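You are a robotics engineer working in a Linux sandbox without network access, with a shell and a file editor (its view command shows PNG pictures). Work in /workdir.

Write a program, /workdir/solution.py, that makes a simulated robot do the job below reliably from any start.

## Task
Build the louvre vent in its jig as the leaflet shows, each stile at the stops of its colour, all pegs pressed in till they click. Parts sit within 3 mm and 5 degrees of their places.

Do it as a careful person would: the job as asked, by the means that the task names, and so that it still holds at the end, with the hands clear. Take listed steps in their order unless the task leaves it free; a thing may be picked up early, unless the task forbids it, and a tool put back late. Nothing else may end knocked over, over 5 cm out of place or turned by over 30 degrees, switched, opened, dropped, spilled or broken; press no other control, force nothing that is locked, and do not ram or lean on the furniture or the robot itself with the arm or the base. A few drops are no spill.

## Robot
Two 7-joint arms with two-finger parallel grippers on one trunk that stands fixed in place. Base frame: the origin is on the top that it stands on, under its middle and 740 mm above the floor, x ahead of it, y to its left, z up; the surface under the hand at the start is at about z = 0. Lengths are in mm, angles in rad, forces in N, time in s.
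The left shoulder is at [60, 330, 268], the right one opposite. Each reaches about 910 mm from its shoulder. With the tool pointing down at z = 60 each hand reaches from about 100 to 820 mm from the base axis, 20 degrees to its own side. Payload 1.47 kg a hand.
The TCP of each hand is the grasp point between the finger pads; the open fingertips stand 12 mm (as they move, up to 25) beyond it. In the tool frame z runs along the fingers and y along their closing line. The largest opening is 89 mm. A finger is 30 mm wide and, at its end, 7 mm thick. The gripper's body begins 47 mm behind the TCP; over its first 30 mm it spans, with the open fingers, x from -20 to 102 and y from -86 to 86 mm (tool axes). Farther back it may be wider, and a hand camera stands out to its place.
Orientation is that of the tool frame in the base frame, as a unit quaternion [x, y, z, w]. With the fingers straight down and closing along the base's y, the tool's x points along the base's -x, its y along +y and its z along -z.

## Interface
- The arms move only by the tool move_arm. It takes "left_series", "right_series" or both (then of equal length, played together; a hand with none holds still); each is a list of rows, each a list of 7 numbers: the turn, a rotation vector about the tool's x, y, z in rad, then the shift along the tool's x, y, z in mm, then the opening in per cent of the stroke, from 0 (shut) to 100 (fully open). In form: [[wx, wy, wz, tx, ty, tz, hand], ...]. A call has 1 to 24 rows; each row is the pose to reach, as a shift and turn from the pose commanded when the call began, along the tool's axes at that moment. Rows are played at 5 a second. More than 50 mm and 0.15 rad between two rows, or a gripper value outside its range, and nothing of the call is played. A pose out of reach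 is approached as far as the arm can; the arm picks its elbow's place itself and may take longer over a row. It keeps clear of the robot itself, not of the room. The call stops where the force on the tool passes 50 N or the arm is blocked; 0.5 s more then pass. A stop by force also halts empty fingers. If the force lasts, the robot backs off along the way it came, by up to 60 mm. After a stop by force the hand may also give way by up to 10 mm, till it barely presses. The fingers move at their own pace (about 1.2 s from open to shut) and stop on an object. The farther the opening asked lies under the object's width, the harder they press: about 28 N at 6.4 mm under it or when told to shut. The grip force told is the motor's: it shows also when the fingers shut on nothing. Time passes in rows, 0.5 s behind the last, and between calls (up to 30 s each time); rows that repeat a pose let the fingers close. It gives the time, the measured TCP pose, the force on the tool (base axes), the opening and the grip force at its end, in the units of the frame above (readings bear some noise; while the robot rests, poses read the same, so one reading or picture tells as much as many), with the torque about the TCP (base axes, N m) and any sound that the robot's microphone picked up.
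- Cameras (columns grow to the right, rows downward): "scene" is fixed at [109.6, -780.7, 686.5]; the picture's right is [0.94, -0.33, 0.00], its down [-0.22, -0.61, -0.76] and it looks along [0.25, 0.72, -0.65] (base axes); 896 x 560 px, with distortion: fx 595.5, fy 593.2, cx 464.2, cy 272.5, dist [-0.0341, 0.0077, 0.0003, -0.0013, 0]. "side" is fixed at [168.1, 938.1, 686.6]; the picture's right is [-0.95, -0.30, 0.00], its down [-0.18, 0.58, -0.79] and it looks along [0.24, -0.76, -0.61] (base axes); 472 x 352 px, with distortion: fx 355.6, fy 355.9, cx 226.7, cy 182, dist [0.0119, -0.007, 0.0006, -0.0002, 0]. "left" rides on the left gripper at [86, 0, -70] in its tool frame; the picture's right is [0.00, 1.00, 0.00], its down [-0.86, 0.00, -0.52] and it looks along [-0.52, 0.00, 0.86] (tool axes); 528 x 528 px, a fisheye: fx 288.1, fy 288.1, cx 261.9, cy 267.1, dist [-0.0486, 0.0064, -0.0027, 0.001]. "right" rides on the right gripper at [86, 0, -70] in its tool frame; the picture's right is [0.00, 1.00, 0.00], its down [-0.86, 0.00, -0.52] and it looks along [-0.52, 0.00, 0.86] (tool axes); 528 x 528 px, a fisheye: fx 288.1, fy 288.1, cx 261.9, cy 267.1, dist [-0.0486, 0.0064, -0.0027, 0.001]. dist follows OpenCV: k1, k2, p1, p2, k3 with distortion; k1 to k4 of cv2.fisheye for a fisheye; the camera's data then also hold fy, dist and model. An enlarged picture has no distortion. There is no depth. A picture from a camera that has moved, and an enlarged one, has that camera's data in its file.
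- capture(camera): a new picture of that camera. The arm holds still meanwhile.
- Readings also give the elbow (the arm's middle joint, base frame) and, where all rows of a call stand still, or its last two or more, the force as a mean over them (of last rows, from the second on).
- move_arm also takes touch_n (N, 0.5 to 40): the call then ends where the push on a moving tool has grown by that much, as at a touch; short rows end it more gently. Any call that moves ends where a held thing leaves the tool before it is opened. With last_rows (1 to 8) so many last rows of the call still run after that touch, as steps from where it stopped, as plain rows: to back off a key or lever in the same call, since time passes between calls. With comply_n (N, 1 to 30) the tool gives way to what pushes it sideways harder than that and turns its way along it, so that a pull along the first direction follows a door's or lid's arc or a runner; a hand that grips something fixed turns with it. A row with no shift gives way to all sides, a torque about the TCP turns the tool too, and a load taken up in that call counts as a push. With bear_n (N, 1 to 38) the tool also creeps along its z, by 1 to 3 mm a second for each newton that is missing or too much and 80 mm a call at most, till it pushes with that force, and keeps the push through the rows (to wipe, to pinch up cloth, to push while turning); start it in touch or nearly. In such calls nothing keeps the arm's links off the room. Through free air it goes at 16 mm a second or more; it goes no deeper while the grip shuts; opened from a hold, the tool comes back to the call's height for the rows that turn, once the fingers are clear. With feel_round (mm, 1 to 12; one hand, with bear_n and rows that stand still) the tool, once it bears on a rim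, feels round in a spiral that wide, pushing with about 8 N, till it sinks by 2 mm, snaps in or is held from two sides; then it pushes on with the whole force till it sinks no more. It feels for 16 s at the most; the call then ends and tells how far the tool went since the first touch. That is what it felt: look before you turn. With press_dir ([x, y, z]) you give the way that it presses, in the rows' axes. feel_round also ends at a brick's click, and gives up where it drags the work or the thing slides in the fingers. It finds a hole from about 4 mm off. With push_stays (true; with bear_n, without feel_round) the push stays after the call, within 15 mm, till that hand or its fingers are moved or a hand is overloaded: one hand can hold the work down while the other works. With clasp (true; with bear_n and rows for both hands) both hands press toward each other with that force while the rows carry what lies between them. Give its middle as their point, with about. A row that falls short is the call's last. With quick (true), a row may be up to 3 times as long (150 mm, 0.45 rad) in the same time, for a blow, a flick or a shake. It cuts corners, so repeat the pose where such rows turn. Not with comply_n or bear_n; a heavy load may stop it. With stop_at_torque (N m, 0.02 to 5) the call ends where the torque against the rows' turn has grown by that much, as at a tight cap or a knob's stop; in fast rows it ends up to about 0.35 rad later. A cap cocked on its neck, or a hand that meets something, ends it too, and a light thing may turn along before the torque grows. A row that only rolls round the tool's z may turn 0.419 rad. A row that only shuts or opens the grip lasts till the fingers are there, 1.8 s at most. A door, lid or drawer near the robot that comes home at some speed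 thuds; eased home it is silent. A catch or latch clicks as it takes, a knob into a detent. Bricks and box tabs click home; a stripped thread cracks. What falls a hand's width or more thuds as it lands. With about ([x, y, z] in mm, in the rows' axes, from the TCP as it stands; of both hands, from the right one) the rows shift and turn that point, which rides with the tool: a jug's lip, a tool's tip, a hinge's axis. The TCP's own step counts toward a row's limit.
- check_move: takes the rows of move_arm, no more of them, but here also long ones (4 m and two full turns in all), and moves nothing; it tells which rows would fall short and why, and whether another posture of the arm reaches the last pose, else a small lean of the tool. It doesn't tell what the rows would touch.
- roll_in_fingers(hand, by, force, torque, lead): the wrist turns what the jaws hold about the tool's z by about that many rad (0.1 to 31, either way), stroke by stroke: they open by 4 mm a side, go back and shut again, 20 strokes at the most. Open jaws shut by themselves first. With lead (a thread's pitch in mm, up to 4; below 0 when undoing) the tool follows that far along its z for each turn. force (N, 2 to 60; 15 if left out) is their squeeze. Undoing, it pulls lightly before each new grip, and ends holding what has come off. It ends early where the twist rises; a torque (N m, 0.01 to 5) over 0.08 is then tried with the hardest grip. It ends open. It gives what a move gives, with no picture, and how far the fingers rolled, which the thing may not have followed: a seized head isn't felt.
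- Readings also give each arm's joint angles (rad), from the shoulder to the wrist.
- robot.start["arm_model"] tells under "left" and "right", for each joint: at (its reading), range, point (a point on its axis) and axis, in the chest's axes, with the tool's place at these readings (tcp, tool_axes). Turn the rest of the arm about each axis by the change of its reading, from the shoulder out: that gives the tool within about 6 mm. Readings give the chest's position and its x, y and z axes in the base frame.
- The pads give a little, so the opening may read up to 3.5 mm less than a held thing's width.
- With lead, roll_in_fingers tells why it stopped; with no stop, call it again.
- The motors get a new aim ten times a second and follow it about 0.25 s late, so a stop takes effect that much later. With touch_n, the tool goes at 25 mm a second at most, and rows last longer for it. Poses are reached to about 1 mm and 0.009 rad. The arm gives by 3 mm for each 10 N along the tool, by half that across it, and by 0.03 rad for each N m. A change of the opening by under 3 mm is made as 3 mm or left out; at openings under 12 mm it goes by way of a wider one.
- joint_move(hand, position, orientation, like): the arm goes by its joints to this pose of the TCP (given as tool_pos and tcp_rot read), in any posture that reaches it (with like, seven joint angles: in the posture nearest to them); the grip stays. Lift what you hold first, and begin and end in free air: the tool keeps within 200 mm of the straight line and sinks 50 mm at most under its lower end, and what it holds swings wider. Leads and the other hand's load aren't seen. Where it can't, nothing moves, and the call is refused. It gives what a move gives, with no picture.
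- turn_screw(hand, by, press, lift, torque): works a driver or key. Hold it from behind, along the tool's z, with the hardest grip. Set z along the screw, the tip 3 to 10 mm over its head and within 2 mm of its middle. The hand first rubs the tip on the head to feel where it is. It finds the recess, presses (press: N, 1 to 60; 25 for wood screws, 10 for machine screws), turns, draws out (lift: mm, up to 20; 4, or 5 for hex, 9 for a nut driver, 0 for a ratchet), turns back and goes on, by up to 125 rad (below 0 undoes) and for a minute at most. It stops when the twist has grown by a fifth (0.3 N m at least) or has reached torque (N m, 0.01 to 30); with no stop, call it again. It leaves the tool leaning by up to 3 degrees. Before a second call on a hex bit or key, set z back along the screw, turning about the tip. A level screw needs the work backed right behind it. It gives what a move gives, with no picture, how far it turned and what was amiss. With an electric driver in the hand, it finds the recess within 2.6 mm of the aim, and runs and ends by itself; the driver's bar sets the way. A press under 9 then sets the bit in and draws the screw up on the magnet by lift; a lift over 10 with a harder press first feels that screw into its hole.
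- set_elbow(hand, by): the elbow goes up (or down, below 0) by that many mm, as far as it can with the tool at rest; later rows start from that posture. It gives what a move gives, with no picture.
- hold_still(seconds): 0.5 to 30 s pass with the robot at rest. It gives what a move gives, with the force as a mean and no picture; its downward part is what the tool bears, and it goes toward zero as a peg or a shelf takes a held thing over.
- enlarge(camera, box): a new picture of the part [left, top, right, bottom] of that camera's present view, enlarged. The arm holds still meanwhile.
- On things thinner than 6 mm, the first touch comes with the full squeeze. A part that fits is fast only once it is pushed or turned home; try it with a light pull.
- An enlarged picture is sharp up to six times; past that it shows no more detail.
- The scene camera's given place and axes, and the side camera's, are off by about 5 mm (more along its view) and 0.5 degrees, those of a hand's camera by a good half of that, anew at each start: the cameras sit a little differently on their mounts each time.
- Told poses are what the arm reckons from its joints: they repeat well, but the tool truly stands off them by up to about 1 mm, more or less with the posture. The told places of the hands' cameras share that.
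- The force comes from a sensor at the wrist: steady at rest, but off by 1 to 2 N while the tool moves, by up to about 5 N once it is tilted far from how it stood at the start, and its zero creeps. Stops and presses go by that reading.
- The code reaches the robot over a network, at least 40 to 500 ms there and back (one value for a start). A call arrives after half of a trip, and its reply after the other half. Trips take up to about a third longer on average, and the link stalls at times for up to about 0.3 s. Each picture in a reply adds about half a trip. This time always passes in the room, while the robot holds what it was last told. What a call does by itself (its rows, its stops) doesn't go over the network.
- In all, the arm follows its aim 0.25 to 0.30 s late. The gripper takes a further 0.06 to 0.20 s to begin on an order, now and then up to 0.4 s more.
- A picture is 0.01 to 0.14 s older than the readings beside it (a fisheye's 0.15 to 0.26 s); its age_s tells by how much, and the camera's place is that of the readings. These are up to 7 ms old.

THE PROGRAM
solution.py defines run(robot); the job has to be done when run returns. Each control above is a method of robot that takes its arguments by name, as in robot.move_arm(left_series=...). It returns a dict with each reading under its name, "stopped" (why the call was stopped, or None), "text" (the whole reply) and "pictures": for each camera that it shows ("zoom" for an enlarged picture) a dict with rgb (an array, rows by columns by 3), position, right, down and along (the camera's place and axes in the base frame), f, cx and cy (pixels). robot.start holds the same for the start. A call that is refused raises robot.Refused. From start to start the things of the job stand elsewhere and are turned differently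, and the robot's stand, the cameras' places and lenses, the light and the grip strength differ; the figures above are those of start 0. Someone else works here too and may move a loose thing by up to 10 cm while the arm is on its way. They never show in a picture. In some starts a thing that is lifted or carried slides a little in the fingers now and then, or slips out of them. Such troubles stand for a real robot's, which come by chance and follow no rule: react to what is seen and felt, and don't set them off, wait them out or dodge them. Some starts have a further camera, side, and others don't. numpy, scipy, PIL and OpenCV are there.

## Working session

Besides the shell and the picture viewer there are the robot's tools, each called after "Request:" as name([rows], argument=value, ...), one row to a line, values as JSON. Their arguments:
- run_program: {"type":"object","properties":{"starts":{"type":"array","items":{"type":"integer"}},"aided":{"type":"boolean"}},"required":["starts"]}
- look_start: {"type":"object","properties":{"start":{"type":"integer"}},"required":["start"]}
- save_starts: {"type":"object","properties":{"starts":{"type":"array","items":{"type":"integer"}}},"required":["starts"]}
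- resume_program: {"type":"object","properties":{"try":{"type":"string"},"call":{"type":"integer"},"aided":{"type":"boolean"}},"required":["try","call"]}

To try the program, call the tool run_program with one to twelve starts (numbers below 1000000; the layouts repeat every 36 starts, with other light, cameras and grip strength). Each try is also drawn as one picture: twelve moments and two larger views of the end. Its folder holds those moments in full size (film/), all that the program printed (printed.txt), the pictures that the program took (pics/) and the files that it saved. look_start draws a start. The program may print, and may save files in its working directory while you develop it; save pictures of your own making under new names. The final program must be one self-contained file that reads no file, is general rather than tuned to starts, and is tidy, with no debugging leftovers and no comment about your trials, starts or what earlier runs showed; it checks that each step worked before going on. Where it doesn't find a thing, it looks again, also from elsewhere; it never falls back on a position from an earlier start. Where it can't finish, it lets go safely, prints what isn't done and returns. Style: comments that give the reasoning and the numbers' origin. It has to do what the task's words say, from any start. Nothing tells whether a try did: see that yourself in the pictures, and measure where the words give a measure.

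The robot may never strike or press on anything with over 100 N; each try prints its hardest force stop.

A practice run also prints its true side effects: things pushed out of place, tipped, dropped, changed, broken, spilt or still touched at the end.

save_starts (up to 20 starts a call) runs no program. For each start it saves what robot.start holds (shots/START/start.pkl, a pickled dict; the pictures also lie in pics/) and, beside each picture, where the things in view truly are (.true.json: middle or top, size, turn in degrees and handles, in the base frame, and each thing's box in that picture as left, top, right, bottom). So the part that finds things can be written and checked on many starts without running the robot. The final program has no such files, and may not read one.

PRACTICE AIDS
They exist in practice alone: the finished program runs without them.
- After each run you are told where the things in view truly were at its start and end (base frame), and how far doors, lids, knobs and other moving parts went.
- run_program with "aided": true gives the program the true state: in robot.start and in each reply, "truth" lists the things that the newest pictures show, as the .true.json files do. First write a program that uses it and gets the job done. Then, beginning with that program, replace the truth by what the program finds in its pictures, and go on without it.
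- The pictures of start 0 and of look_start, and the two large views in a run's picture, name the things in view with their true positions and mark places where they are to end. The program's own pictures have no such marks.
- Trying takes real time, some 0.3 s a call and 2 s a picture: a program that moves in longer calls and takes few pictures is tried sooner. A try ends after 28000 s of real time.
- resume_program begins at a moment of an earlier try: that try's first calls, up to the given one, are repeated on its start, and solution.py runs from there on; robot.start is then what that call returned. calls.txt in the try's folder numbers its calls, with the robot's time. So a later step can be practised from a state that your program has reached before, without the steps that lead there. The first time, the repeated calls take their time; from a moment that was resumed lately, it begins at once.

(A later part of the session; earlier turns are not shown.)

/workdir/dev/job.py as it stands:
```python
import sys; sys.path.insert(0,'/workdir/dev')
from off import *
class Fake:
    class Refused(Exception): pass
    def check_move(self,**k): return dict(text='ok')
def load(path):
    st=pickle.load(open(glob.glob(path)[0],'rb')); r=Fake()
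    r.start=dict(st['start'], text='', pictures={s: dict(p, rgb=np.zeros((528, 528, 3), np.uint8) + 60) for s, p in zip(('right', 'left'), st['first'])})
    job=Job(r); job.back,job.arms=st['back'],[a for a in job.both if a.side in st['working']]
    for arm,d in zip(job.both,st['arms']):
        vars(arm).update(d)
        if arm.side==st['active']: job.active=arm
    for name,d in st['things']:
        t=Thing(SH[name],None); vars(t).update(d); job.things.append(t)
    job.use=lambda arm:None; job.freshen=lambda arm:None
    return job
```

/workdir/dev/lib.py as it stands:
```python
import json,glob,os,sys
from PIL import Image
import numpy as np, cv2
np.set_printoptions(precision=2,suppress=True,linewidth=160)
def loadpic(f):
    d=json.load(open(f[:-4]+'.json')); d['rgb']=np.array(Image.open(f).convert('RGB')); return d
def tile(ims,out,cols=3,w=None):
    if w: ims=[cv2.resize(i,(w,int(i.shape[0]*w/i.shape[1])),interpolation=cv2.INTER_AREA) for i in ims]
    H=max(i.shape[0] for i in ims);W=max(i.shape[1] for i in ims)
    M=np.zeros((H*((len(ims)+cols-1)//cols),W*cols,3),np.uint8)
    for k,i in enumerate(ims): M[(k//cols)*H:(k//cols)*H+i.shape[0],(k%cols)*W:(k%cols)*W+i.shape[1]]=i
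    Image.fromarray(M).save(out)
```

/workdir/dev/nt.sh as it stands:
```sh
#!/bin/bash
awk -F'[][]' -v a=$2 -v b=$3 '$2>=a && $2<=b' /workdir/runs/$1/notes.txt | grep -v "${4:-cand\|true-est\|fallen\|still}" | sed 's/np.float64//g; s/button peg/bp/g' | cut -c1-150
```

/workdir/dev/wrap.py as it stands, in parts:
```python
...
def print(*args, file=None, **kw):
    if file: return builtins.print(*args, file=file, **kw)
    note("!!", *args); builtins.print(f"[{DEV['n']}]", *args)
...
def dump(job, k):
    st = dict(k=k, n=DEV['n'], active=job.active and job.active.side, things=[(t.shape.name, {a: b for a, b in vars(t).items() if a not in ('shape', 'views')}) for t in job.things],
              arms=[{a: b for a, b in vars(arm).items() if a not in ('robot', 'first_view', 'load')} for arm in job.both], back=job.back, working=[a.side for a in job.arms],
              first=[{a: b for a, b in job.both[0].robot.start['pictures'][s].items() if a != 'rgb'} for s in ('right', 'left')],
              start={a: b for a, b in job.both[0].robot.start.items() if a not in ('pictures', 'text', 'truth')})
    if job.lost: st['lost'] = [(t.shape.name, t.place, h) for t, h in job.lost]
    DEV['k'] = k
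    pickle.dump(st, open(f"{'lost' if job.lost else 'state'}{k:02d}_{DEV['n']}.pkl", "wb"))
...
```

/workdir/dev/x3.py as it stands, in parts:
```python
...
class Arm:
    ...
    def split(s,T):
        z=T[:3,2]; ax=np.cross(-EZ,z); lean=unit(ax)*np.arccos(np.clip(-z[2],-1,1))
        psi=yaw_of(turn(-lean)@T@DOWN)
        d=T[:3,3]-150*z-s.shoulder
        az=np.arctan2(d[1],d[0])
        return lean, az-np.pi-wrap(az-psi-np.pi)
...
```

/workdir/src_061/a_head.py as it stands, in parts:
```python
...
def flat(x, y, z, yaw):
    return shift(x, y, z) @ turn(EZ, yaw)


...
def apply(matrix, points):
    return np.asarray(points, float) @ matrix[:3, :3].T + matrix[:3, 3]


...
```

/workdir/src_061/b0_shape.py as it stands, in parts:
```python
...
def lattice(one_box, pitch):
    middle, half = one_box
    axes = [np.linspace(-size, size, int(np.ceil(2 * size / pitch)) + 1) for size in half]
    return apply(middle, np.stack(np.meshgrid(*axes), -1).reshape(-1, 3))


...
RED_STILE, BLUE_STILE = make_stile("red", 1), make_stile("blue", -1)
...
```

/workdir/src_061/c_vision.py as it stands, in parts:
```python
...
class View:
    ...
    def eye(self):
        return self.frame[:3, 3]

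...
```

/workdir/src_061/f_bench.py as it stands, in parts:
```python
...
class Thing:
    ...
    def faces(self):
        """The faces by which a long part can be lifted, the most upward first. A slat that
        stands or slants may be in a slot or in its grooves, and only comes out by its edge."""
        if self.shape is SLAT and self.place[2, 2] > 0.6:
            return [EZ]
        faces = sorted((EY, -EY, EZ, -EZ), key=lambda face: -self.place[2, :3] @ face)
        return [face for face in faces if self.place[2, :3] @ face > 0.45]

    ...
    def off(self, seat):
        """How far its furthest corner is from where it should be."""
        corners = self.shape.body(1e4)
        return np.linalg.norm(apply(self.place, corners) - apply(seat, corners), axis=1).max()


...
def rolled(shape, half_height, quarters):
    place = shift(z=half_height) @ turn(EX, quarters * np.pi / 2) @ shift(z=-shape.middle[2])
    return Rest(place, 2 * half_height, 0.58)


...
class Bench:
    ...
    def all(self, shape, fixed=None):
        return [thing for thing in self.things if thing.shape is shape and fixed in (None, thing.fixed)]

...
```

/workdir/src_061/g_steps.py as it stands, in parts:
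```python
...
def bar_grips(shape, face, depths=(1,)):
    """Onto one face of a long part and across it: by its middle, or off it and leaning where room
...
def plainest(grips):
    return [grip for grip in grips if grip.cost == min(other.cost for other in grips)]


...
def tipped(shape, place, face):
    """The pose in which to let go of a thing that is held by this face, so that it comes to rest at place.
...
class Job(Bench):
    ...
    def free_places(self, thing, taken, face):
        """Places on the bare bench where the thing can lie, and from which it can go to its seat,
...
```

Request:
run_program(starts=[144,147,151,155,158,163,164,168,170,173,176,179])

```text
start 144: the program ran to its end; ended at 1522 s after 944 calls; force stops 1, the hardest at 50 N; side effects: none; picture: runs/061_start144/film.png
truly, at the start (base frame, mm): red-marked stile middle [383.0, -179.0, 20.0], turned -3.0 degrees; lapped rail middle [411.0, -323.0, 20.0], turned 90.0 degrees; cover bead middle [335.0, 402.0, 6.0], turned -4.0 degrees; blue-marked stile middle [339.0, -241.0, 20.0], turned 4.0 degrees; lapped rail middle [366.0, -413.0, 20.0], turned 77.0 degrees; cover bead middle [335.0, 534.0, 6.0], turned -151.0 degrees; louvre slat middle [242.0, 328.0, 30.0], turned 93.0 degrees; louvre slat middle [251.0, 300.0, 30.0], turned 93.0 degrees; louvre slat middle [261.0, 271.0, 30.0], turned 93.0 degrees; louvre slat middle [270.0, 242.0, 30.0], turned 93.0 degrees; louvre slat middle [279.0, 214.0, 30.0], turned 93.0 degrees; corner peg middle [472.0, 331.0, 35.0], turned -90.0 degrees; button peg middle [597.0, 386.0, 6.0], turned -50.0 degrees; corner peg middle [472.0, 297.0, 35.0], turned -90.0 degrees; button peg middle [421.0, 280.0, 6.0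], turned 124.0 degrees; corner peg middle [472.0, 263.0, 35.0], turned -90.0 degrees
truly, at the end (base frame, mm): red-marked stile middle [274.0, 15.0, 32.0], turned -90.0 degrees; lapped rail middle [365.0, -102.0, 32.0], turned 90.0 degrees; cover bead middle [273.0, 15.0, 58.0], turned -90.0 degrees; blue-marked stile middle [456.0, 15.0, 32.0], turned -90.0 degrees; lapped rail middle [365.0, 132.0, 32.0], turned 90.0 degrees; cover bead middle [457.0, 14.0, 58.0], turned 90.0 degrees; louvre slat middle [364.0, -58.0, 33.0], turned 90.0 degrees; louvre slat middle [364.0, -22.0, 33.0], turned 90.0 degrees; louvre slat middle [364.0, 14.0, 33.0], turned 90.0 degrees; louvre slat middle [365.0, 50.0, 33.0], turned 90.0 degrees; louvre slat middle [365.0, 86.0, 33.0], turned 90.0 degrees; corner peg middle [456.0, 132.0, 43.0], turned -120.0 degrees; button peg middle [456.0, -40.0, 57.0], turned -139.0 degrees; corner peg middle [274.0, 132.0, 43.0], turned -149.0 degrees; button peg middle [273.0, 69.0, 57.0], turned -70.0 degrees; corner peg middle [456.0, -102.0, 43.0], turned -152.0 degrees
blue stile: the blue stile did not come between the fingers
slat 3: the slat did not come between the fingers
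cover bead: the cover bead is not fully in its seat
The vent is built.

start 147: the program ran to its end; ended at 1207 s after 810 calls; force stops 0; side effects: none; picture: runs/061_start147/film.png
truly, at the start (base frame, mm): red-marked stile middle [291.0, -184.0, 20.0], turned 5.0 degrees; lapped rail middle [350.0, -323.0, 20.0], turned -99.0 degrees; cover bead middle [338.0, 400.0, 6.0], turned -179.0 degrees; blue-marked stile middle [288.0, -258.0, 20.0], turned 0.0 degrees; lapped rail middle [396.0, -431.0, 20.0], turned 110.0 degrees; cover bead middle [266.0, 521.0, 6.0], turned -139.0 degrees; louvre slat middle [272.0, 333.0, 30.0], turned 69.0 degrees; louvre slat middle [268.0, 303.0, 30.0], turned 69.0 degrees; louvre slat middle [265.0, 273.0, 30.0], turned 69.0 degrees; louvre slat middle [261.0, 243.0, 30.0], turned 69.0 degrees; louvre slat middle [257.0, 213.0, 30.0], turned 69.0 degrees; corner peg middle [422.0, 331.0, 35.0], turned -90.0 degrees; button peg middle [596.0, 294.0, 6.0], turned 56.0 degrees; corner peg middle [422.0, 297.0, 35.0], turned -90.0 degrees; button peg middle [543.0, 301.0, 6.0], turned -48.0 degrees; corner peg middle [422.0, 263.0, 35.0], turned -90.0 degrees
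truly, at the end (base frame, mm): red-marked stile middle [224.0, 15.0, 32.0], turned -90.0 degrees; lapped rail middle [315.0, -102.0, 32.0], turned -90.0 degrees; cover bead middle [223.0, 16.0, 58.0], turned 90.0 degrees; blue-marked stile middle [406.0, 15.0, 32.0], turned -90.0 degrees; lapped rail middle [315.0, 132.0, 32.0], turned 90.0 degrees; cover bead middle [406.0, 15.0, 58.0], turned 90.0 degrees; louvre slat middle [316.0, -57.0, 33.0], turned 90.0 degrees; louvre slat middle [315.0, -21.0, 33.0], turned 90.0 degrees; louvre slat middle [316.0, 15.0, 33.0], turned 90.0 degrees; louvre slat middle [315.0, 51.0, 33.0], turned 90.0 degrees; louvre slat middle [315.0, 87.0, 33.0], turned 90.0 degrees; corner peg middle [406.0, 132.0, 43.0], turned -118.0 degrees; button peg middle [406.0, -39.0, 57.0], turned -162.0 degrees; corner peg middle [223.0, 132.0, 43.0], turned -149.0 degrees; button peg middle [406.0, 69.0, 57.0], turned -109.0 degrees; corner peg middle [406.0, -102.0, 43.0], turned -149.0 degrees
The vent is built.

start 151: the program ran to its end; ended at 1187 s after 830 calls; force stops 0; side effects: none; picture: runs/061_start151/film.png
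truly, at the start (base frame, mm): red-marked stile middle [321.0, -176.0, 20.0], turned -4.0 degrees; lapped rail middle [363.0, -305.0, 20.0], turned -85.0 degrees; cover bead middle [443.0, 410.0, 6.0], turned 0.0 degrees; blue-marked stile middle [393.0, -236.0, 20.0], turned -1.0 degrees; lapped rail middle [284.0, -416.0, 20.0], turned 69.0 degrees; cover bead middle [206.0, 409.0, 6.0], turned 174.0 degrees; louvre slat middle [251.0, 330.0, 30.0], turned 79.0 degrees; louvre slat middle [253.0, 300.0, 30.0], turned 79.0 degrees; louvre slat middle [254.0, 270.0, 30.0], turned 79.0 degrees; louvre slat middle [256.0, 240.0, 30.0], turned 79.0 degrees; louvre slat middle [257.0, 210.0, 30.0], turned 79.0 degrees; corner peg middle [435.0, 338.0, 35.0], turned -85.0 degrees; button peg middle [577.0, 350.0, 6.0], turned 130.0 degrees; corner peg middle [438.0, 304.0, 35.0], turned -85.0 degrees; button peg middle [572.0, 295.0, 6.0], turned 152.0 degrees; corner peg middle [441.0, 270.0, 35.0], turned -85.0 degrees
truly, at the end (base frame, mm): red-marked stile middle [274.0, 15.0, 32.0], turned -90.0 degrees; lapped rail middle [364.0, -102.0, 32.0], turned -90.0 degrees; cover bead middle [456.0, 16.0, 58.0], turned -90.0 degrees; blue-marked stile middle [456.0, 16.0, 32.0], turned -90.0 degrees; lapped rail middle [364.0, 132.0, 32.0], turned -90.0 degrees; cover bead middle [274.0, 15.0, 58.0], turned 90.0 degrees; louvre slat middle [365.0, -57.0, 33.0], turned 90.0 degrees; louvre slat middle [364.0, -21.0, 33.0], turned 90.0 degrees; louvre slat middle [365.0, 15.0, 33.0], turned 90.0 degrees; louvre slat middle [364.0, 51.0, 33.0], turned 90.0 degrees; louvre slat middle [364.0, 87.0, 33.0], turned 90.0 degrees; corner peg middle [455.0, 133.0, 43.0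], turned -120.0 degrees; button peg middle [455.0, -39.0, 57.0], turned -159.0 degrees; corner peg middle [274.0, 132.0, 43.0], turned -151.0 degrees; button peg middle [455.0, 70.0, 57.0], turned -133.0 degrees; corner peg middle [455.0, -101.0, 43.0], turned -151.0 degrees
The vent is built.

start 155: the program ran to its end; ended at 1061 s after 734 calls; force stops 0; side effects: none; picture: runs/061_start155/film.png
truly, at the start (base frame, mm): red-marked stile middle [275.0, -539.0, 20.0], turned -4.0 degrees; lapped rail middle [255.0, -675.0, 20.0], turned -84.0 degrees; cover bead middle [330.0, 84.0, 6.0], turned -10.0 degrees; blue-marked stile middle [312.0, -603.0, 20.0], turned 1.0 degrees; lapped rail middle [396.0, -754.0, 20.0], turned 102.0 degrees; cover bead middle [285.0, 210.0, 6.0], turned -2.0 degrees; louvre slat middle [169.0, -11.0, 30.0], turned 92.0 degrees; louvre slat middle [178.0, -39.0, 30.0], turned 92.0 degrees; louvre slat middle [186.0, -68.0, 30.0], turned 92.0 degrees; louvre slat middle [195.0, -97.0, 30.0], turned 92.0 degrees; louvre slat middle [203.0, -126.0, 30.0], turned 92.0 degrees; corner peg middle [539.0, -55.0, 35.0], turned -88.0 degrees; button peg middle [442.0, -72.0, 6.0], turned 103.0 degrees; corner peg middle [540.0, -89.0, 35.0], turned -88.0 degrees; button peg middle [450.0, 12.0, 6.0], turned 54.0 degrees; corner peg middle [542.0, -123.0, 35.0], turned -88.0 degrees
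truly, at the end (base frame, mm): red-marked stile middle [224.0, -336.0, 32.0], turned -90.0 degrees; lapped rail middle [314.0, -452.0, 32.0], turned -90.0 degrees; cover bead middle [223.0, -336.0, 58.0], turned -90.0 degrees; blue-marked stile middle [406.0, -335.0, 32.0], turned -90.0 degrees; lapped rail middle [315.0, -218.0, 32.0], turned 90.0 degrees; cover bead middle [406.0, -336.0, 58.0], turned -90.0 degrees; louvre slat middle [314.0, -408.0, 33.0], turned 90.0 degrees; louvre slat middle [314.0, -372.0, 33.0], turned 90.0 degrees; louvre slat middle [314.0, -336.0, 33.0], turned 90.0 degrees; louvre slat middle [314.0, -300.0, 33.0], turned 90.0 degrees; louvre slat middle [315.0, -264.0, 33.0], turned 90.0 degrees; corner peg middle [406.0, -218.0, 43.0], turned -90.0 degrees; button peg middle [406.0, -282.0, 57.0], turned -48.0 degrees; corner peg middle [224.0, -219.0, 43.0], turned 142.0 degrees; button peg middle [405.0, -390.0, 57.0], turned -17.0 degrees; corner peg middle [405.0, -452.0, 43.0], turned -121.0 degrees
The vent is built.

start 158: the program ran to its end; ended at 1067 s after 792 calls; force stops 0; side effects: none; picture: runs/061_start158/film.png
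truly, at the start (base frame, mm): red-marked stile middle [245.0, -136.0, 20.0], turned 172.0 degrees; lapped rail middle [264.0, -422.0, 20.0], turned 83.0 degrees; cover bead middle [366.0, 461.0, 6.0], turned 6.0 degrees; blue-marked stile middle [330.0, -246.0, 20.0], turned 1.0 degrees; lapped rail middle [311.0, -343.0, 20.0], turned -90.0 degrees; cover bead middle [415.0, 540.0, 6.0], turned 174.0 degrees; louvre slat middle [294.0, 386.0, 30.0], turned 83.0 degrees; louvre slat middle [298.0, 356.0, 30.0], turned 83.0 degrees; louvre slat middle [302.0, 327.0, 30.0], turned 83.0 degrees; louvre slat middle [305.0, 297.0, 30.0], turned 83.0 degrees; louvre slat middle [309.0, 267.0, 30.0], turned 83.0 degrees; corner peg middle [472.0, 381.0, 35.0], turned -90.0 degrees; button peg middle [607.0, 354.0, 6.0], turned -150.0 degrees; corner peg middle [472.0, 347.0, 35.0], turned -90.0 degrees; button peg middle [423.0, 343.0, 6.0], turned -54.0 degrees; corner peg middle [472.0, 313.0, 35.0], turned -90.0 degrees
truly, at the end (base frame, mm): red-marked stile middle [274.0, 66.0, 32.0], turned -90.0 degrees; lapped rail middle [365.0, 182.0, 32.0], turned 90.0 degrees; cover bead middle [274.0, 66.0, 58.0], turned -90.0 degrees; blue-marked stile middle [456.0, 65.0, 32.0], turned -90.0 degrees; lapped rail middle [365.0, -52.0, 32.0], turned -90.0 degrees; cover bead middle [456.0, 65.0, 58.0], turned 90.0 degrees; louvre slat middle [365.0, -7.0, 33.0], turned 90.0 degrees; louvre slat middle [366.0, 29.0, 33.0], turned 90.0 degrees; louvre slat middle [364.0, 65.0, 33.0], turned 90.0 degrees; louvre slat middle [365.0, 101.0, 33.0], turned 90.0 degrees; louvre slat middle [366.0, 137.0, 33.0], turned 90.0 degrees; corner peg middle [456.0, 182.0, 43.0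], turned -121.0 degrees; button peg middle [456.0, 11.0, 57.0], turned 71.0 degrees; corner peg middle [273.0, 183.0, 43.0], turned -119.0 degrees; button peg middle [273.0, 120.0, 57.0], turned -51.0 degrees; corner peg middle [456.0, -52.0, 43.0], turned -150.0 degrees
rail: the rail did not come between the fingers
The vent is built.

start 163: the program ran to its end; ended at 1033 s after 749 calls; force stops 0; side effects: none; picture: runs/061_start163/film.png
truly, at the start (base frame, mm): red-marked stile middle [321.0, -526.0, 20.0], turned 2.0 degrees; lapped rail middle [305.0, -671.0, 20.0], turned -90.0 degrees; cover bead middle [445.0, 192.0, 6.0], turned 5.0 degrees; blue-marked stile middle [331.0, -600.0, 20.0], turned -8.0 degrees; lapped rail middle [295.0, -718.0, 20.0], turned 90.0 degrees; cover bead middle [326.0, 90.0, 6.0], turned -15.0 degrees; louvre slat middle [151.0, -12.0, 30.0], turned 98.0 degrees; louvre slat middle [162.0, -39.0, 30.0], turned 98.0 degrees; louvre slat middle [173.0, -67.0, 30.0], turned 98.0 degrees; louvre slat middle [185.0, -95.0, 30.0], turned 98.0 degrees; louvre slat middle [196.0, -123.0, 30.0], turned 98.0 degrees; corner peg middle [440.0, -38.0, 35.0], turned -73.0 degrees; button peg middle [374.0, -73.0, 6.0], turned -127.0 degrees; corner peg middle [450.0, -71.0, 35.0], turned -73.0 degrees; button peg middle [485.0, -60.0, 27.0], turned -73.0 degrees; corner peg middle [460.0, -103.0, 35.0], turned -73.0 degrees
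truly, at the end (base frame, mm): red-marked stile middle [224.0, -336.0, 32.0], turned -90.0 degrees; lapped rail middle [314.0, -452.0, 32.0], turned -90.0 degrees; cover bead middle [406.0, -336.0, 58.0], turned -90.0 degrees; blue-marked stile middle [406.0, -335.0, 32.0], turned -90.0 degrees; lapped rail middle [314.0, -218.0, 32.0], turned 90.0 degrees; cover bead middle [223.0, -336.0, 58.0], turned -90.0 degrees; louvre slat middle [314.0, -408.0, 33.0], turned 90.0 degrees; louvre slat middle [314.0, -372.0, 33.0], turned 90.0 degrees; louvre slat middle [315.0, -336.0, 33.0], turned 90.0 degrees; louvre slat middle [314.0, -300.0, 33.0], turned 90.0 degrees; louvre slat middle [315.0, -264.0, 33.0], turned 90.0 degrees; corner peg middle [406.0, -218.0, 43.0], turned -90.0 degrees; button peg middle [406.0, -282.0, 57.0], turned -12.0 degrees; corner peg middle [224.0, -219.0, 43.0], turned -123.0 degrees; button peg middle [405.0, -389.0, 57.0], turned -120.0 degrees; corner peg middle [405.0, -452.0, 43.0], turned -120.0 degrees
The vent is built.

start 164: the program ran to its end; ended at 1210 s after 774 calls; force stops 0; side effects: none; picture: runs/061_start164/film.png
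truly, at the start (base frame, mm): red-marked stile middle [392.0, -592.0, 20.0], turned -1.0 degrees; lapped rail middle [339.0, -723.0, 20.0], turned -89.0 degrees; cover bead middle [319.0, 32.0, 6.0], turned -18.0 degrees; blue-marked stile middle [281.0, -663.0, 20.0], turned 3.0 degrees; lapped rail middle [196.0, -814.0, 20.0], turned 77.0 degrees; cover bead middle [390.0, 123.0, 6.0], turned 178.0 degrees; louvre slat middle [201.0, -77.0, 30.0], turned 102.0 degrees; louvre slat middle [214.0, -104.0, 30.0], turned 102.0 degrees; louvre slat middle [227.0, -131.0, 30.0], turned 102.0 degrees; louvre slat middle [240.0, -158.0, 30.0], turned 102.0 degrees; louvre slat middle [253.0, -185.0, 30.0], turned 102.0 degrees; corner peg middle [413.0, -59.0, 35.0], turned -80.0 degrees; button peg middle [634.0, 17.0, 6.0], turned 117.0 degrees; corner peg middle [419.0, -93.0, 35.0], turned -80.0 degrees; button peg middle [464.0, 21.0, 6.0], turned 82.0 degrees; corner peg middle [424.0, -126.0, 35.0], turned -80.0 degrees
truly, at the end (base frame, mm): red-marked stile middle [274.0, -386.0, 32.0], turned -90.0 degrees; lapped rail middle [364.0, -502.0, 32.0], turned -90.0 degrees; cover bead middle [273.0, -386.0, 58.0], turned -90.0 degrees; blue-marked stile middle [456.0, -385.0, 32.0], turned -90.0 degrees; lapped rail middle [364.0, -268.0, 32.0], turned 90.0 degrees; cover bead middle [456.0, -385.0, 58.0], turned 90.0 degrees; louvre slat middle [365.0, -458.0, 33.0], turned 90.0 degrees; louvre slat middle [365.0, -422.0, 33.0], turned 90.0 degrees; louvre slat middle [365.0, -386.0, 33.0], turned 90.0 degrees; louvre slat middle [365.0, -350.0, 33.0], turned 90.0 degrees; louvre slat middle [365.0, -314.0, 33.0], turned 90.0 degrees; corner peg middle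 [456.0, -268.0, 43.0], turned -120.0 degrees; button peg middle [456.0, -439.0, 57.0], turned -71.0 degrees; corner peg middle [273.0, -269.0, 43.0], turned -77.0 degrees; button peg middle [456.0, -331.0, 57.0], turned -48.0 degrees; corner peg middle [456.0, -502.0, 43.0], turned -120.0 degrees
red stile: the red stile did not come between the fingers
slat 5: the slat slipped out of the fingers
rail: the rail slipped out of the fingers
The vent is built.

start 168: the program ran to its end; ended at 1411 s after 501 calls; force stops 0; side effects: none; picture: runs/061_start168/film.png
truly, at the start (base frame, mm): red-marked stile middle [345.0, -184.0, 20.0], turned 1.0 degrees; lapped rail middle [269.0, -320.0, 20.0], turned 92.0 degrees; cover bead middle [314.0, 411.0, 6.0], turned -3.0 degrees; blue-marked stile middle [325.0, -253.0, 20.0], turned -5.0 degrees; lapped rail middle [495.0, -422.0, 20.0], turned 59.0 degrees; cover bead middle [388.0, 515.0, 6.0], turned -13.0 degrees; louvre slat middle [305.0, 323.0, 30.0], turned 74.0 degrees; louvre slat middle [304.0, 293.0, 30.0], turned 74.0 degrees; louvre slat middle [303.0, 263.0, 30.0], turned 74.0 degrees; louvre slat middle [302.0, 233.0, 30.0], turned 74.0 degrees; louvre slat middle [301.0, 203.0, 30.0], turned 74.0 degrees; corner peg middle [472.0, 331.0, 35.0], turned -90.0 degrees; button peg middle [575.0, 354.0, 6.0], turned 77.0 degrees; corner peg middle [472.0, 297.0, 35.0], turned -90.0 degrees; button peg middle [451.0, 390.0, 6.0], turned 100.0 degrees; corner peg middle [472.0, 263.0, 35.0], turned -90.0 degrees
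truly, at the end (base frame, mm): red-marked stile middle [355.0, -110.0, 28.0], turned -71.0 degrees; lapped rail middle [269.0, -320.0, 20.0], turned 92.0 degrees; cover bead middle [314.0, 411.0, 6.0], turned -3.0 degrees; blue-marked stile middle [325.0, -256.0, 20.0], turned -8.0 degrees; lapped rail middle [495.0, -422.0, 20.0], turned 59.0 degrees; cover bead middle [388.0, 515.0, 6.0], turned -13.0 degrees; louvre slat middle [305.0, 323.0, 30.0], turned 74.0 degrees; louvre slat middle [304.0, 293.0, 30.0], turned 74.0 degrees; louvre slat middle [303.0, 263.0, 30.0], turned 74.0 degrees; louvre slat middle [302.0, 233.0, 30.0], turned 74.0 degrees; louvre slat middle [301.0, 203.0, 30.0], turned 74.0 degrees; corner peg middle [472.0, 331.0, 35.0], turned -90.0 degrees; button peg middle [575.0, 354.0, 6.0], turned 77.0 degrees; corner peg middle [472.0, 297.0, 35.0], turned -90.0 degrees; button peg middle [451.0, 390.0, 6.0], turned 100.0 degrees; corner peg middle [472.0, 263.0, 35.0], turned -90.0 degrees
red stile: the red stile slipped out of the fingers
red stile: the red stile had to be drawn into the open
red stile: the red stile had to be drawn into the open
red stile: the red stile had to be drawn into the open
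red stile: the red stile had to be drawn into the open
red stile: the red stile had to be drawn into the open
red stile: the red stile had to be drawn into the open
red stile: the red stile had to be drawn into the open
red stile: the red stile had to be drawn into the open
red stile: the red stile had to be drawn into the open
red stile: the red stile had to be drawn into the open
red stile: no hand can bring the red stile to its place
red stile: the red stile had to be drawn into the open
red stile: the red stile had to be drawn into the open
red stile: the red stile had to be drawn into the open
red stile: the red stile had to be drawn into the open
red stile: the red stile had to be drawn into the open
red stile: the red stile had to be drawn into the open
red stile: the red stile had to be drawn into the open
red stile: the red stile had to be drawn into the open
Not done: 'red stile' and all steps after it, because it failed twenty times.

start 170: the program ran to its end; ended at 3165 s after 2116 calls; force stops 0; side effects: none; picture: runs/061_start170/film.png
truly, at the start (base frame, mm): red-marked stile middle [354.0, -580.0, 20.0], turned 2.0 degrees; lapped rail middle [355.0, -721.0, 20.0], turned -90.0 degrees; cover bead middle [303.0, 40.0, 6.0], turned 1.0 degrees; blue-marked stile middle [362.0, -662.0, 20.0], turned 1.0 degrees; lapped rail middle [299.0, -829.0, 20.0], turned 96.0 degrees; cover bead middle [527.0, 126.0, 6.0], turned 155.0 degrees; louvre slat middle [235.0, -47.0, 30.0], turned 67.0 degrees; louvre slat middle [231.0, -77.0, 30.0], turned 67.0 degrees; louvre slat middle [226.0, -107.0, 30.0], turned 67.0 degrees; louvre slat middle [221.0, -136.0, 30.0], turned 67.0 degrees; louvre slat middle [216.0, -166.0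, 30.0], turned 67.0 degrees; corner peg middle [435.0, -66.0, 35.0], turned -109.0 degrees; button peg middle [561.0, 14.0, 6.0], turned -17.0 degrees; corner peg middle [424.0, -98.0, 35.0], turned -109.0 degrees; button peg middle [657.0, -112.0, 6.0], turned -10.0 degrees; corner peg middle [413.0, -130.0, 35.0], turned -109.0 degrees
truly, at the end (base frame, mm): red-marked stile middle [274.0, -384.0, 32.0], turned -90.0 degrees; lapped rail middle [364.0, -502.0, 32.0], turned -90.0 degrees; cover bead middle [303.0, 40.0, 6.0], turned 1.0 degrees; blue-marked stile middle [456.0, -385.0, 32.0], turned -90.0 degrees; lapped rail middle [366.0, -268.0, 43.0], turned 90.0 degrees; cover bead middle [527.0, 126.0, 6.0], turned 155.0 degrees; louvre slat middle [366.0, -457.0, 33.0], turned 90.0 degrees; louvre slat middle [364.0, -421.0, 33.0], turned 90.0 degrees; louvre slat middle [365.0, -385.0, 33.0], turned 90.0 degrees; louvre slat middle [366.0, -349.0, 33.0], turned 90.0 degrees; louvre slat middle [365.0, -313.0, 33.0], turned 90.0 degrees; corner peg middle [458.0, -268.0, 53.0], turned -149.0 degrees; button peg middle [561.0, 14.0, 6.0], turned -17.0 degrees; corner peg middle [276.0, -194.0, 5.0], turned 180.0 degrees; button peg middle [657.0, -112.0, 6.0], turned -10.0 degrees; corner peg middle [455.0, -502.0, 43.0], turned 180.0 degrees
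corner peg: the corner peg slipped out of the fingers
corner peg: the corner peg is not in its hole
corner peg: the corner peg is not where it was seen
corner peg: the corner peg is not where it was seen
corner peg: the corner peg is not where it was seen
corner peg: the corner peg is not where it was seen
corner peg: the corner peg is not where it was seen
corner peg: the corner peg is not where it was seen
corner peg: the corner peg is not where it was seen
corner peg: the corner peg is not where it was seen
corner peg: the corner peg slipped out of the fingers
Not done: 'corner peg' and all steps after it, because half an hour of trying has not helped.

start 173: the program ran to its end; ended at 1134 s after 826 calls; force stops 0; side effects: none; picture: runs/061_start173/film.png
truly, at the start (base frame, mm): red-marked stile middle [345.0, -199.0, 20.0], turned -1.0 degrees; lapped rail middle [294.0, -326.0, 20.0], turned -85.0 degrees; cover bead middle [270.0, 407.0, 6.0], turned 176.0 degrees; blue-marked stile middle [329.0, -258.0, 20.0], turned -2.0 degrees; lapped rail middle [272.0, -431.0, 20.0], turned -63.0 degrees; cover bead middle [171.0, 522.0, 6.0], turned 42.0 degrees; louvre slat middle [273.0, 349.0, 30.0], turned 77.0 degrees; louvre slat middle [274.0, 319.0, 30.0], turned 77.0 degrees; louvre slat middle [274.0, 289.0, 30.0], turned 77.0 degrees; louvre slat middle [275.0, 259.0, 30.0], turned 77.0 degrees; louvre slat middle [276.0, 229.0, 30.0], turned 77.0 degrees; corner peg middle [422.0, 331.0, 35.0], turned -90.0 degrees; button peg middle [440.0, 376.0, 6.0], turned -124.0 degrees; corner peg middle [422.0, 297.0, 35.0], turned -90.0 degrees; button peg middle [384.0, 302.0, 6.0], turned 90.0 degrees; corner peg middle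 [422.0, 263.0, 35.0], turned -90.0 degrees
truly, at the end (base frame, mm): red-marked stile middle [224.0, 16.0, 32.0], turned -90.0 degrees; lapped rail middle [314.0, -102.0, 32.0], turned -90.0 degrees; cover bead middle [224.0, 15.0, 58.0], turned 90.0 degrees; blue-marked stile middle [406.0, 15.0, 32.0], turned -90.0 degrees; lapped rail middle [315.0, 133.0, 32.0], turned -90.0 degrees; cover bead middle [406.0, 16.0, 58.0], turned -90.0 degrees; louvre slat middle [315.0, -57.0, 33.0], turned 90.0 degrees; louvre slat middle [315.0, -21.0, 33.0], turned 90.0 degrees; louvre slat middle [314.0, 15.0, 33.0], turned 90.0 degrees; louvre slat middle [314.0, 51.0, 33.0], turned 90.0 degrees; louvre slat middle [315.0, 87.0, 33.0], turned 90.0 degrees; corner peg middle [406.0, 133.0, 43.0], turned -119.0 degrees; button peg middle [405.0, -38.0, 57.0], turned 127.0 degrees; corner peg middle [223.0, 133.0, 43.0], turned -148.0 degrees; button peg middle [224.0, -38.0, 57.0], turned 52.0 degrees; corner peg middle [405.0, -102.0, 43.0], turned -144.0 degrees
The cover bead has left its seat.
The vent is built.

start 176: the program ran to its end; ended at 1737 s after 1255 calls; force stops 1, the hardest at 50 N; side effects: none; picture: runs/061_start176/film.png
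truly, at the start (base frame, mm): red-marked stile middle [304.0, -183.0, 20.0], turned -177.0 degrees; lapped rail middle [355.0, -369.0, 20.0], turned -105.0 degrees; cover bead middle [345.0, 405.0, 6.0], turned 0.0 degrees; blue-marked stile middle [431.0, -270.0, 20.0], turned -9.0 degrees; lapped rail middle [208.0, -450.0, 20.0], turned -93.0 degrees; cover bead middle [270.0, 495.0, 6.0], turned -4.0 degrees; louvre slat middle [304.0, 326.0, 30.0], turned 81.0 degrees; louvre slat middle [307.0, 296.0, 30.0], turned 81.0 degrees; louvre slat middle [309.0, 266.0, 30.0], turned 81.0 degrees; louvre slat middle [312.0, 237.0, 30.0], turned 81.0 degrees; louvre slat middle [315.0, 207.0, 30.0], turned 81.0 degrees; corner peg middle [469.0, 318.0, 35.0], turned -91.0 degrees; button peg middle [411.0, 364.0, 6.0], turned 130.0 degrees; corner peg middle [468.0, 284.0, 35.0], turned -91.0 degrees; button peg middle [485.0, 388.0, 6.0], turned 123.0 degrees; corner peg middle [468.0, 250.0, 35.0], turned -91.0 degrees
truly, at the end (base frame, mm): red-marked stile middle [274.0, 15.0, 32.0], turned -90.0 degrees; lapped rail middle [365.0, -102.0, 32.0], turned -90.0 degrees; cover bead middle [274.0, 14.0, 58.0], turned -90.0 degrees; blue-marked stile middle [456.0, 15.0, 32.0], turned -90.0 degrees; lapped rail middle [365.0, 132.0, 32.0], turned 90.0 degrees; cover bead middle [457.0, 15.0, 58.0], turned -90.0 degrees; louvre slat middle [366.0, -57.0, 33.0], turned 90.0 degrees; louvre slat middle [366.0, -21.0, 33.0], turned 90.0 degrees; louvre slat middle [365.0, 15.0, 33.0], turned 90.0 degrees; louvre slat middle [364.0, 51.0, 33.0], turned 90.0 degrees; louvre slat middle [365.0, 87.0, 33.0], turned 90.0 degrees; corner peg middle [456.0, 132.0,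 43.0], turned -120.0 degrees; button peg middle [274.0, -39.0, 57.0], turned -11.0 degrees; corner peg middle [274.0, 132.0, 43.0], turned -150.0 degrees; button peg middle [456.0, -39.0, 57.0], turned -161.0 degrees; corner peg middle [456.0, -102.0, 43.0], turned -148.0 degrees
button peg: the button peg does not go into its hole
button peg: the button peg does not go into its hole
button peg: the button peg does not go into its hole
The cover bead has left its seat.
The vent is built.

start 179: the program ran to its end; ended at 1035 s after 798 calls; force stops 0; side effects: none; picture: runs/061_start179/film.png
truly, at the start (base frame, mm): red-marked stile middle [228.0, -162.0, 20.0], turned -13.0 degrees; lapped rail middle [347.0, -326.0, 20.0], turned -98.0 degrees; cover bead middle [334.0, 445.0, 6.0], turned 6.0 degrees; blue-marked stile middle [376.0, -252.0, 20.0], turned 4.0 degrees; lapped rail middle [255.0, -457.0, 20.0], turned 106.0 degrees; cover bead middle [181.0, 556.0, 6.0], turned 23.0 degrees; louvre slat middle [283.0, 327.0, 30.0], turned 70.0 degrees; louvre slat middle [280.0, 297.0, 30.0], turned 70.0 degrees; louvre slat middle [277.0, 267.0, 30.0], turned 70.0 degrees; louvre slat middle [274.0, 237.0, 30.0], turned 70.0 degrees; louvre slat middle [271.0, 207.0, 30.0], turned 70.0 degrees; corner peg middle [478.0, 312.0, 35.0], turned -89.0 degrees; button peg middle [591.0, 240.0, 7.0], turned 108.0 degrees; corner peg middle [478.0, 278.0, 35.0], turned -89.0 degrees; button peg middle [595.0, 350.0, 6.0], turned 0.0 degrees; corner peg middle [479.0, 244.0, 35.0], turned -89.0 degrees
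truly, at the end (base frame, mm): red-marked stile middle [274.0, 15.0, 32.0], turned -90.0 degrees; lapped rail middle [365.0, -102.0, 32.0], turned -90.0 degrees; cover bead middle [274.0, 15.0, 58.0], turned -90.0 degrees; blue-marked stile middle [456.0, 15.0, 32.0], turned -90.0 degrees; lapped rail middle [364.0, 132.0, 32.0], turned -90.0 degrees; cover bead middle [456.0, 15.0, 58.0], turned -90.0 degrees; louvre slat middle [366.0, -57.0, 33.0], turned 90.0 degrees; louvre slat middle [365.0, -21.0, 33.0], turned 90.0 degrees; louvre slat middle [366.0, 15.0, 33.0], turned 90.0 degrees; louvre slat middle [364.0, 51.0, 33.0], turned 90.0 degrees; louvre slat middle [365.0, 87.0, 33.0], turned 90.0 degrees; corner peg middle [456.0, 132.0, 43.0], turned -119.0 degrees; button peg middle [456.0, 69.0, 57.0], turned -135.0 degrees; corner peg middle [273.0, 132.0, 43.0], turned -151.0 degrees; button peg middle [456.0, -39.0, 57.0], turned -143.0 degrees; corner peg middle [456.0, -102.0, 43.0], turned -151.0 degrees
The vent is built.
```

View /workdir/runs/061_start168/film.png

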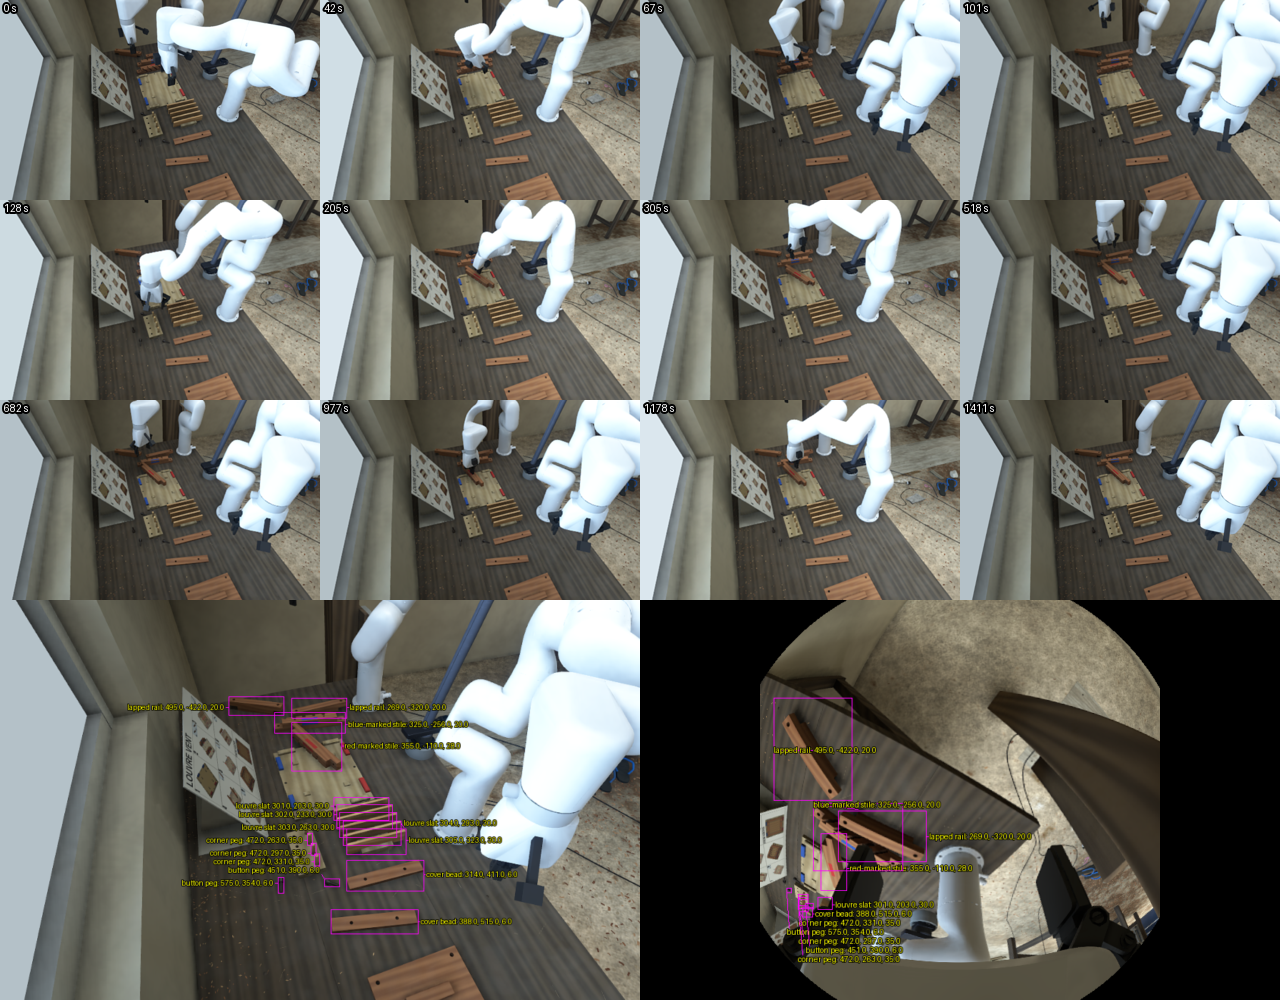

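```bash
cd /workdir; ls runs/061_start168 runs/061_start168/pics | head -30; sed -n 118,175p runs/061_start168/calls.txt | cut -c1-150
```

```text
runs/061_start168:
calls.txt
film
film.png
pics
printed.txt
solution.py

runs/061_start168/pics:
000_left.json
000_left.png
000_right.json
000_right.png
000_scene.json
000_scene.png
000_side.json
000_side.png
015_left.json
015_left.png
021_left.json
021_left.png
027_left.json
027_left.png
031_left.json
031_left.png
036_left.json
036_left.png
041_left.json
041_left.png
061_right.json
118 141.8 s move_arm
119 143.9 s move_arm
120 145.1 s set_elbow
121 146.2 s move_arm
122 146.3 s capture
123 150.9 s move_arm
124 151.1 s capture
125 152.7 s move_arm
126 154.0 s move_arm
127 154.3 s check_move
128 156.9 s move_arm
129 158.4 s move_arm
130 158.6 s check_move
131 158.8 s check_move
132 160.4 s move_arm
133 160.6 s capture
134 160.9 s check_move
135 161.1 s check_move
136 162.5 s move_arm
137 162.7 s capture
138 192.9 s check_move
139 193.1 s check_move
140 193.2 s check_move
141 194.7 s move_arm
142 194.9 s capture
143 199.9 s move_arm
144 204.8 s move_arm
145 206.5 s move_arm
146 206.7 s check_move
147 206.8 s check_move
148 208.6 s move_arm
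149 208.7 s capture
150 209.0 s check_move
151 209.2 s check_move
152 210.7 s move_arm
153 210.8 s capture
154 241.0 s check_move
155 241.2 s check_move
156 241.4 s check_move
157 243.2 s move_arm
158 243.4 s capture
159 247.5 s move_arm
160 252.4 s move_arm
161 254.1 s move_arm
162 254.2 s check_move
163 254.4 s check_move
164 256.1 s move_arm
165 256.3 s capture
166 256.5 s check_move
167 256.7 s check_move
168 258.2 s move_arm
169 258.4 s capture
170 288.6 s check_move
171 288.7 s check_move
172 288.9 s check_move
173 290.2 s move_arm
174 290.4 s capture
175 294.5 s move_arm
```

```bash
cd /workdir && ls -d runs/0[45]*_start{24,60,96} 2>/dev/null; cat > /tmp/t3.py <<'EOF'
import sys,time; sys.path.insert(0,'/workdir/dev')
from job import *
import off
job=load(sys.argv[1]); job.seat=flat(-91,0,12,-np.pi/2)
t=job.all(RED_STILE)[0]
new=off.hand_boxes
def old(gap): b=new(gap); return b[:7]+b[9:]
for name,fn in (('new',new),('old',old)):
  off.hand_boxes=fn
  for q in (1,-1):
    t.place=flat(-10,-125,12,np.radians(-71))@rolled(RED_STILE,16,q).pose
    face=t.faces[0]; t0=time.time()
    places=job.free_places(t,t.place,face)
    print(name,q,face,len(places),round(time.time()-t0))
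    rest=np.eye(4); rel=tipped(RED_STILE,flat(-100,-300,0,0),face)
    for g in plainest(bar_grips(RED_STILE,face))[:1]:
        tool=rel@g.tool; print(np.degrees(np.arccos(-tool[2,2])).round(),[round(apply(tool,lattice(b,1e4))[:,2].min(),1) for b in fn(g.width+7)][:11])
EOF
timeout 500 python3 /tmp/t3.py "$(ls runs/0[45]*_start{24,60,96}/state04_* 2>/dev/null | tail -1)" 2>&1 | sed 's/np.float64//g'
```

```text
runs/045_start24
runs/052_start60
runs/053_start96
new 1 [0. 1. 0.] 0 7
60.0 [(49.6), (2.9), (55.1), (2.3), (68.6), (5.5), (7.1), (5.3), (-4.5), (43.4), (57.4)]
new -1 [-0. -1. -0.] 0 7
60.0 [(2.9), (49.6), (2.3), (55.1), (5.5), (68.6), (7.1), (5.3), (-4.5), (43.4), (57.4)]
old 1 [0. 1. 0.] 8 6
60.0 [(49.6), (2.9), (55.1), (2.3), (68.6), (5.5), (7.1), (43.4), (57.4), (48.9), (25.5)]
old -1 [-0. -1. -0.] 8 7
60.0 [(2.9), (49.6), (2.3), (55.1), (5.5), (68.6), (7.1), (43.4), (57.4), (48.9), (25.5)]
```

View /workdir/runs/061_start170/film.png

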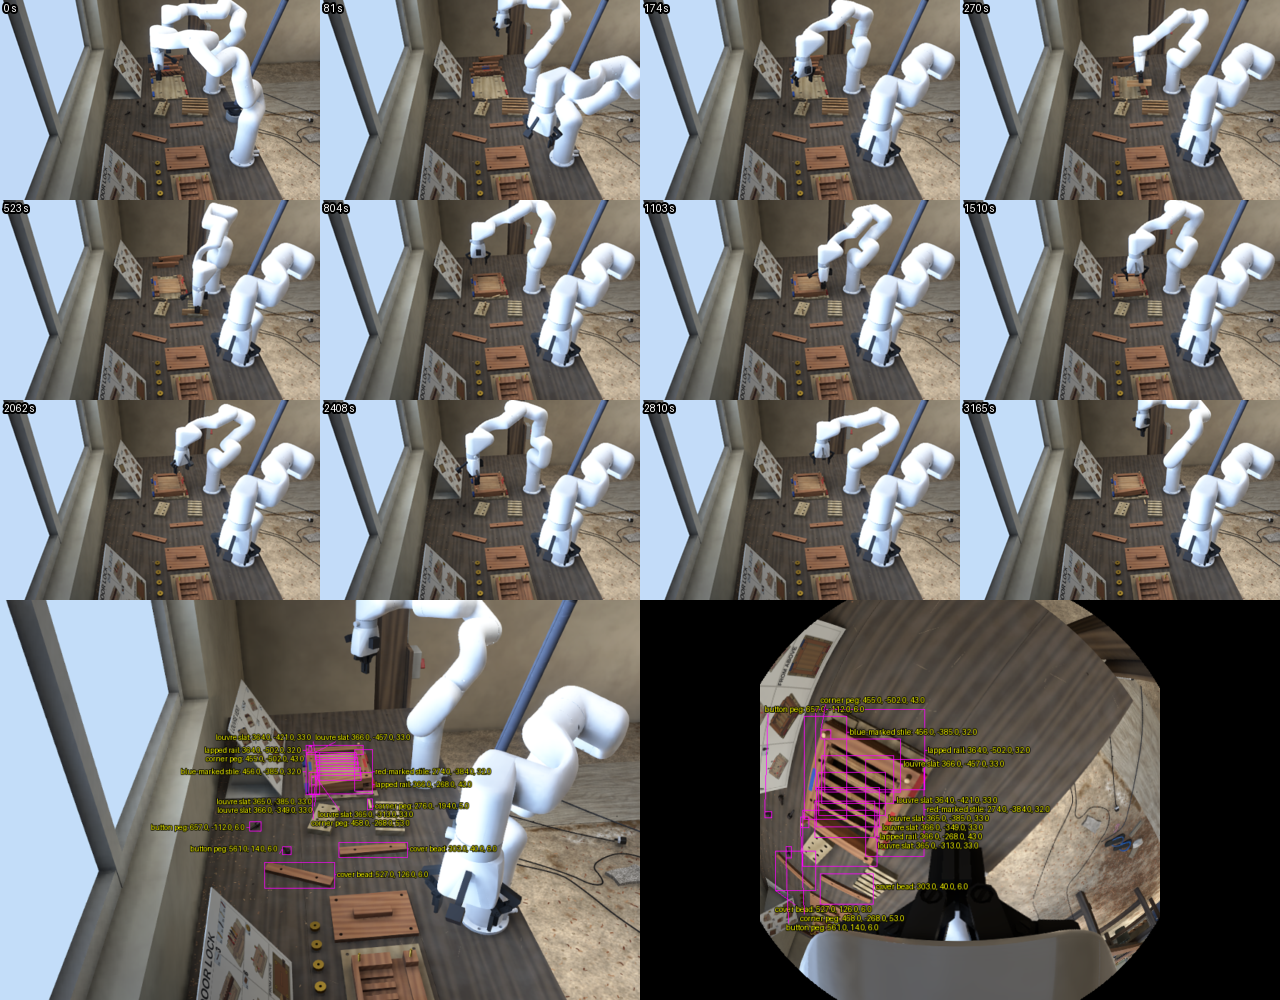

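```bash
cd /workdir && python3 - <<'EOF'
import glob,os
calls=[l.split() for l in open('runs/061_start170/calls.txt') if l[0].isdigit()]
pc=[c for c in calls if c[3] in('capture','enlarge')]
fs=sorted(glob.glob('runs/061_start170/pics/*.png'),key=lambda f:int(os.path.basename(f).split('_')[0]))
fs=fs[len(fs)-len(pc):]
import pickle; pickle.dump({int(c[0]):f for c,f in zip(pc,fs)},open('/tmp/p170.pkl','wb'))
print(len(pc),len(fs))
# compact timeline
out=[];last=None
for c in calls:
    if 480<int(c[0])<2200:
        k={'move_arm':'m','check_move':'','set_elbow':'','capture':f' C{c[0]}','enlarge':'z','joint_move':'J'}.get(c[3],c[3])
        out.append(k)
import re
s=''.join(out); s=re.sub(r'z{4,}',lambda m:f'z*{len(m[0])}',s); s=re.sub(r'm{4,}',lambda m:f'm*{len(m[0])}',s); print(s)
EOF
```

```text
691 691
zzzmmm C489z*8m C501z*8mm C514z*8m C526m C530mm C535mmm C541m C545zmmm C552mm C557mmm C563m C568m*5 C577m C581m*5 C589mmm C595m*4 C602m C606mm C619mmmzmzm*8zmzm*7zm*6zmmmzmzm*5zm*7zmmzmzm*4zm*6zmmzmzmmmzm*21zm C760z*8mm C774z*8m C786z*8mm C799z*8m C811z*8mm C824z*8mm C837mm C842mmm C849mmm C855mm C860mm C865mmm C871mm C876mm C881m*4 C889mm C894m*4 C901mmm C907mm C912zm C917m C929mmmzmzm C944z*8mm C957z*8m C969z*8mm C982z*8m C994z*8mm C1007z*8mm C1020mm C1026mmm C1033mmm C1039mm C1044mm C1049mmm C1055mm C1060mm C1065m*4 C1073mm C1078m*4 C1085mmm C1091mm C1096zm C1101m C1113mmmzmzm C1128z*7mm C1140z*8m C1153z*8mm C1166z*8m C1178z*8mm C1191z*8mm C1204mm C1209mmm C1216mmm C1222mm C1227mm C1232mmm C1238mm C1243mm C1248m*4 C1256mm C1261m*4 C1268mmm C1274mm C1279m C1283m C1295mmmzmzm C1310z*8mm C1323z*8m C1336z*8mm C1349z*8m C1361z*8mm C1374z*8mm C1387mm C1392mmm C1399mmm C1405mm C1410mm C1415mmm C1421mm C1426mm C1431m*4 C1439mm C1444m*4 C1451mmm C1457mm C1462m C1466m C1478mmmzmzm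 C1493z*7mm C1505z*8m C1518z*8mm C1531z*8m C1543z*7mm C1555z*8mm C1568mm C1573mmm C1580mmm C1586mm C1591mm C1596mmm C1602mm C1607mm C1612m*4 C1620mm C1625m*4 C1632mmm C1638mm C1643zm C1648m C1660mmmzmzm C1675z*8mm C1688z*8m C1701z*8mm C1714z*8m C1726z*7mm C1738z*8mm C1751mm C1756mmm C1763mmm C1769mm C1774mm C1779mmm C1785mm C1790mm C1795m*4 C1803mm C1808m*4 C1815mmm C1821mm C1826zm C1831m C1843mmmzmzm C1858z*8mm C1871z*8m C1884z*8mm C1897zmmzmmmzmmm C1917zmmzmmzmm C1934z*8m C1946z*8m C1958z*8mmm C1972z*8m C1984z*9mm C1998z*8mm C2011m C2015mm C2020mm C2025mm C2030mmm C2037mmm C2043mm C2048zmmm C2055mm C2060mmm C2066mm C2071m C2075mm C2080zm C2085m C2097m*4zmzm*7
```

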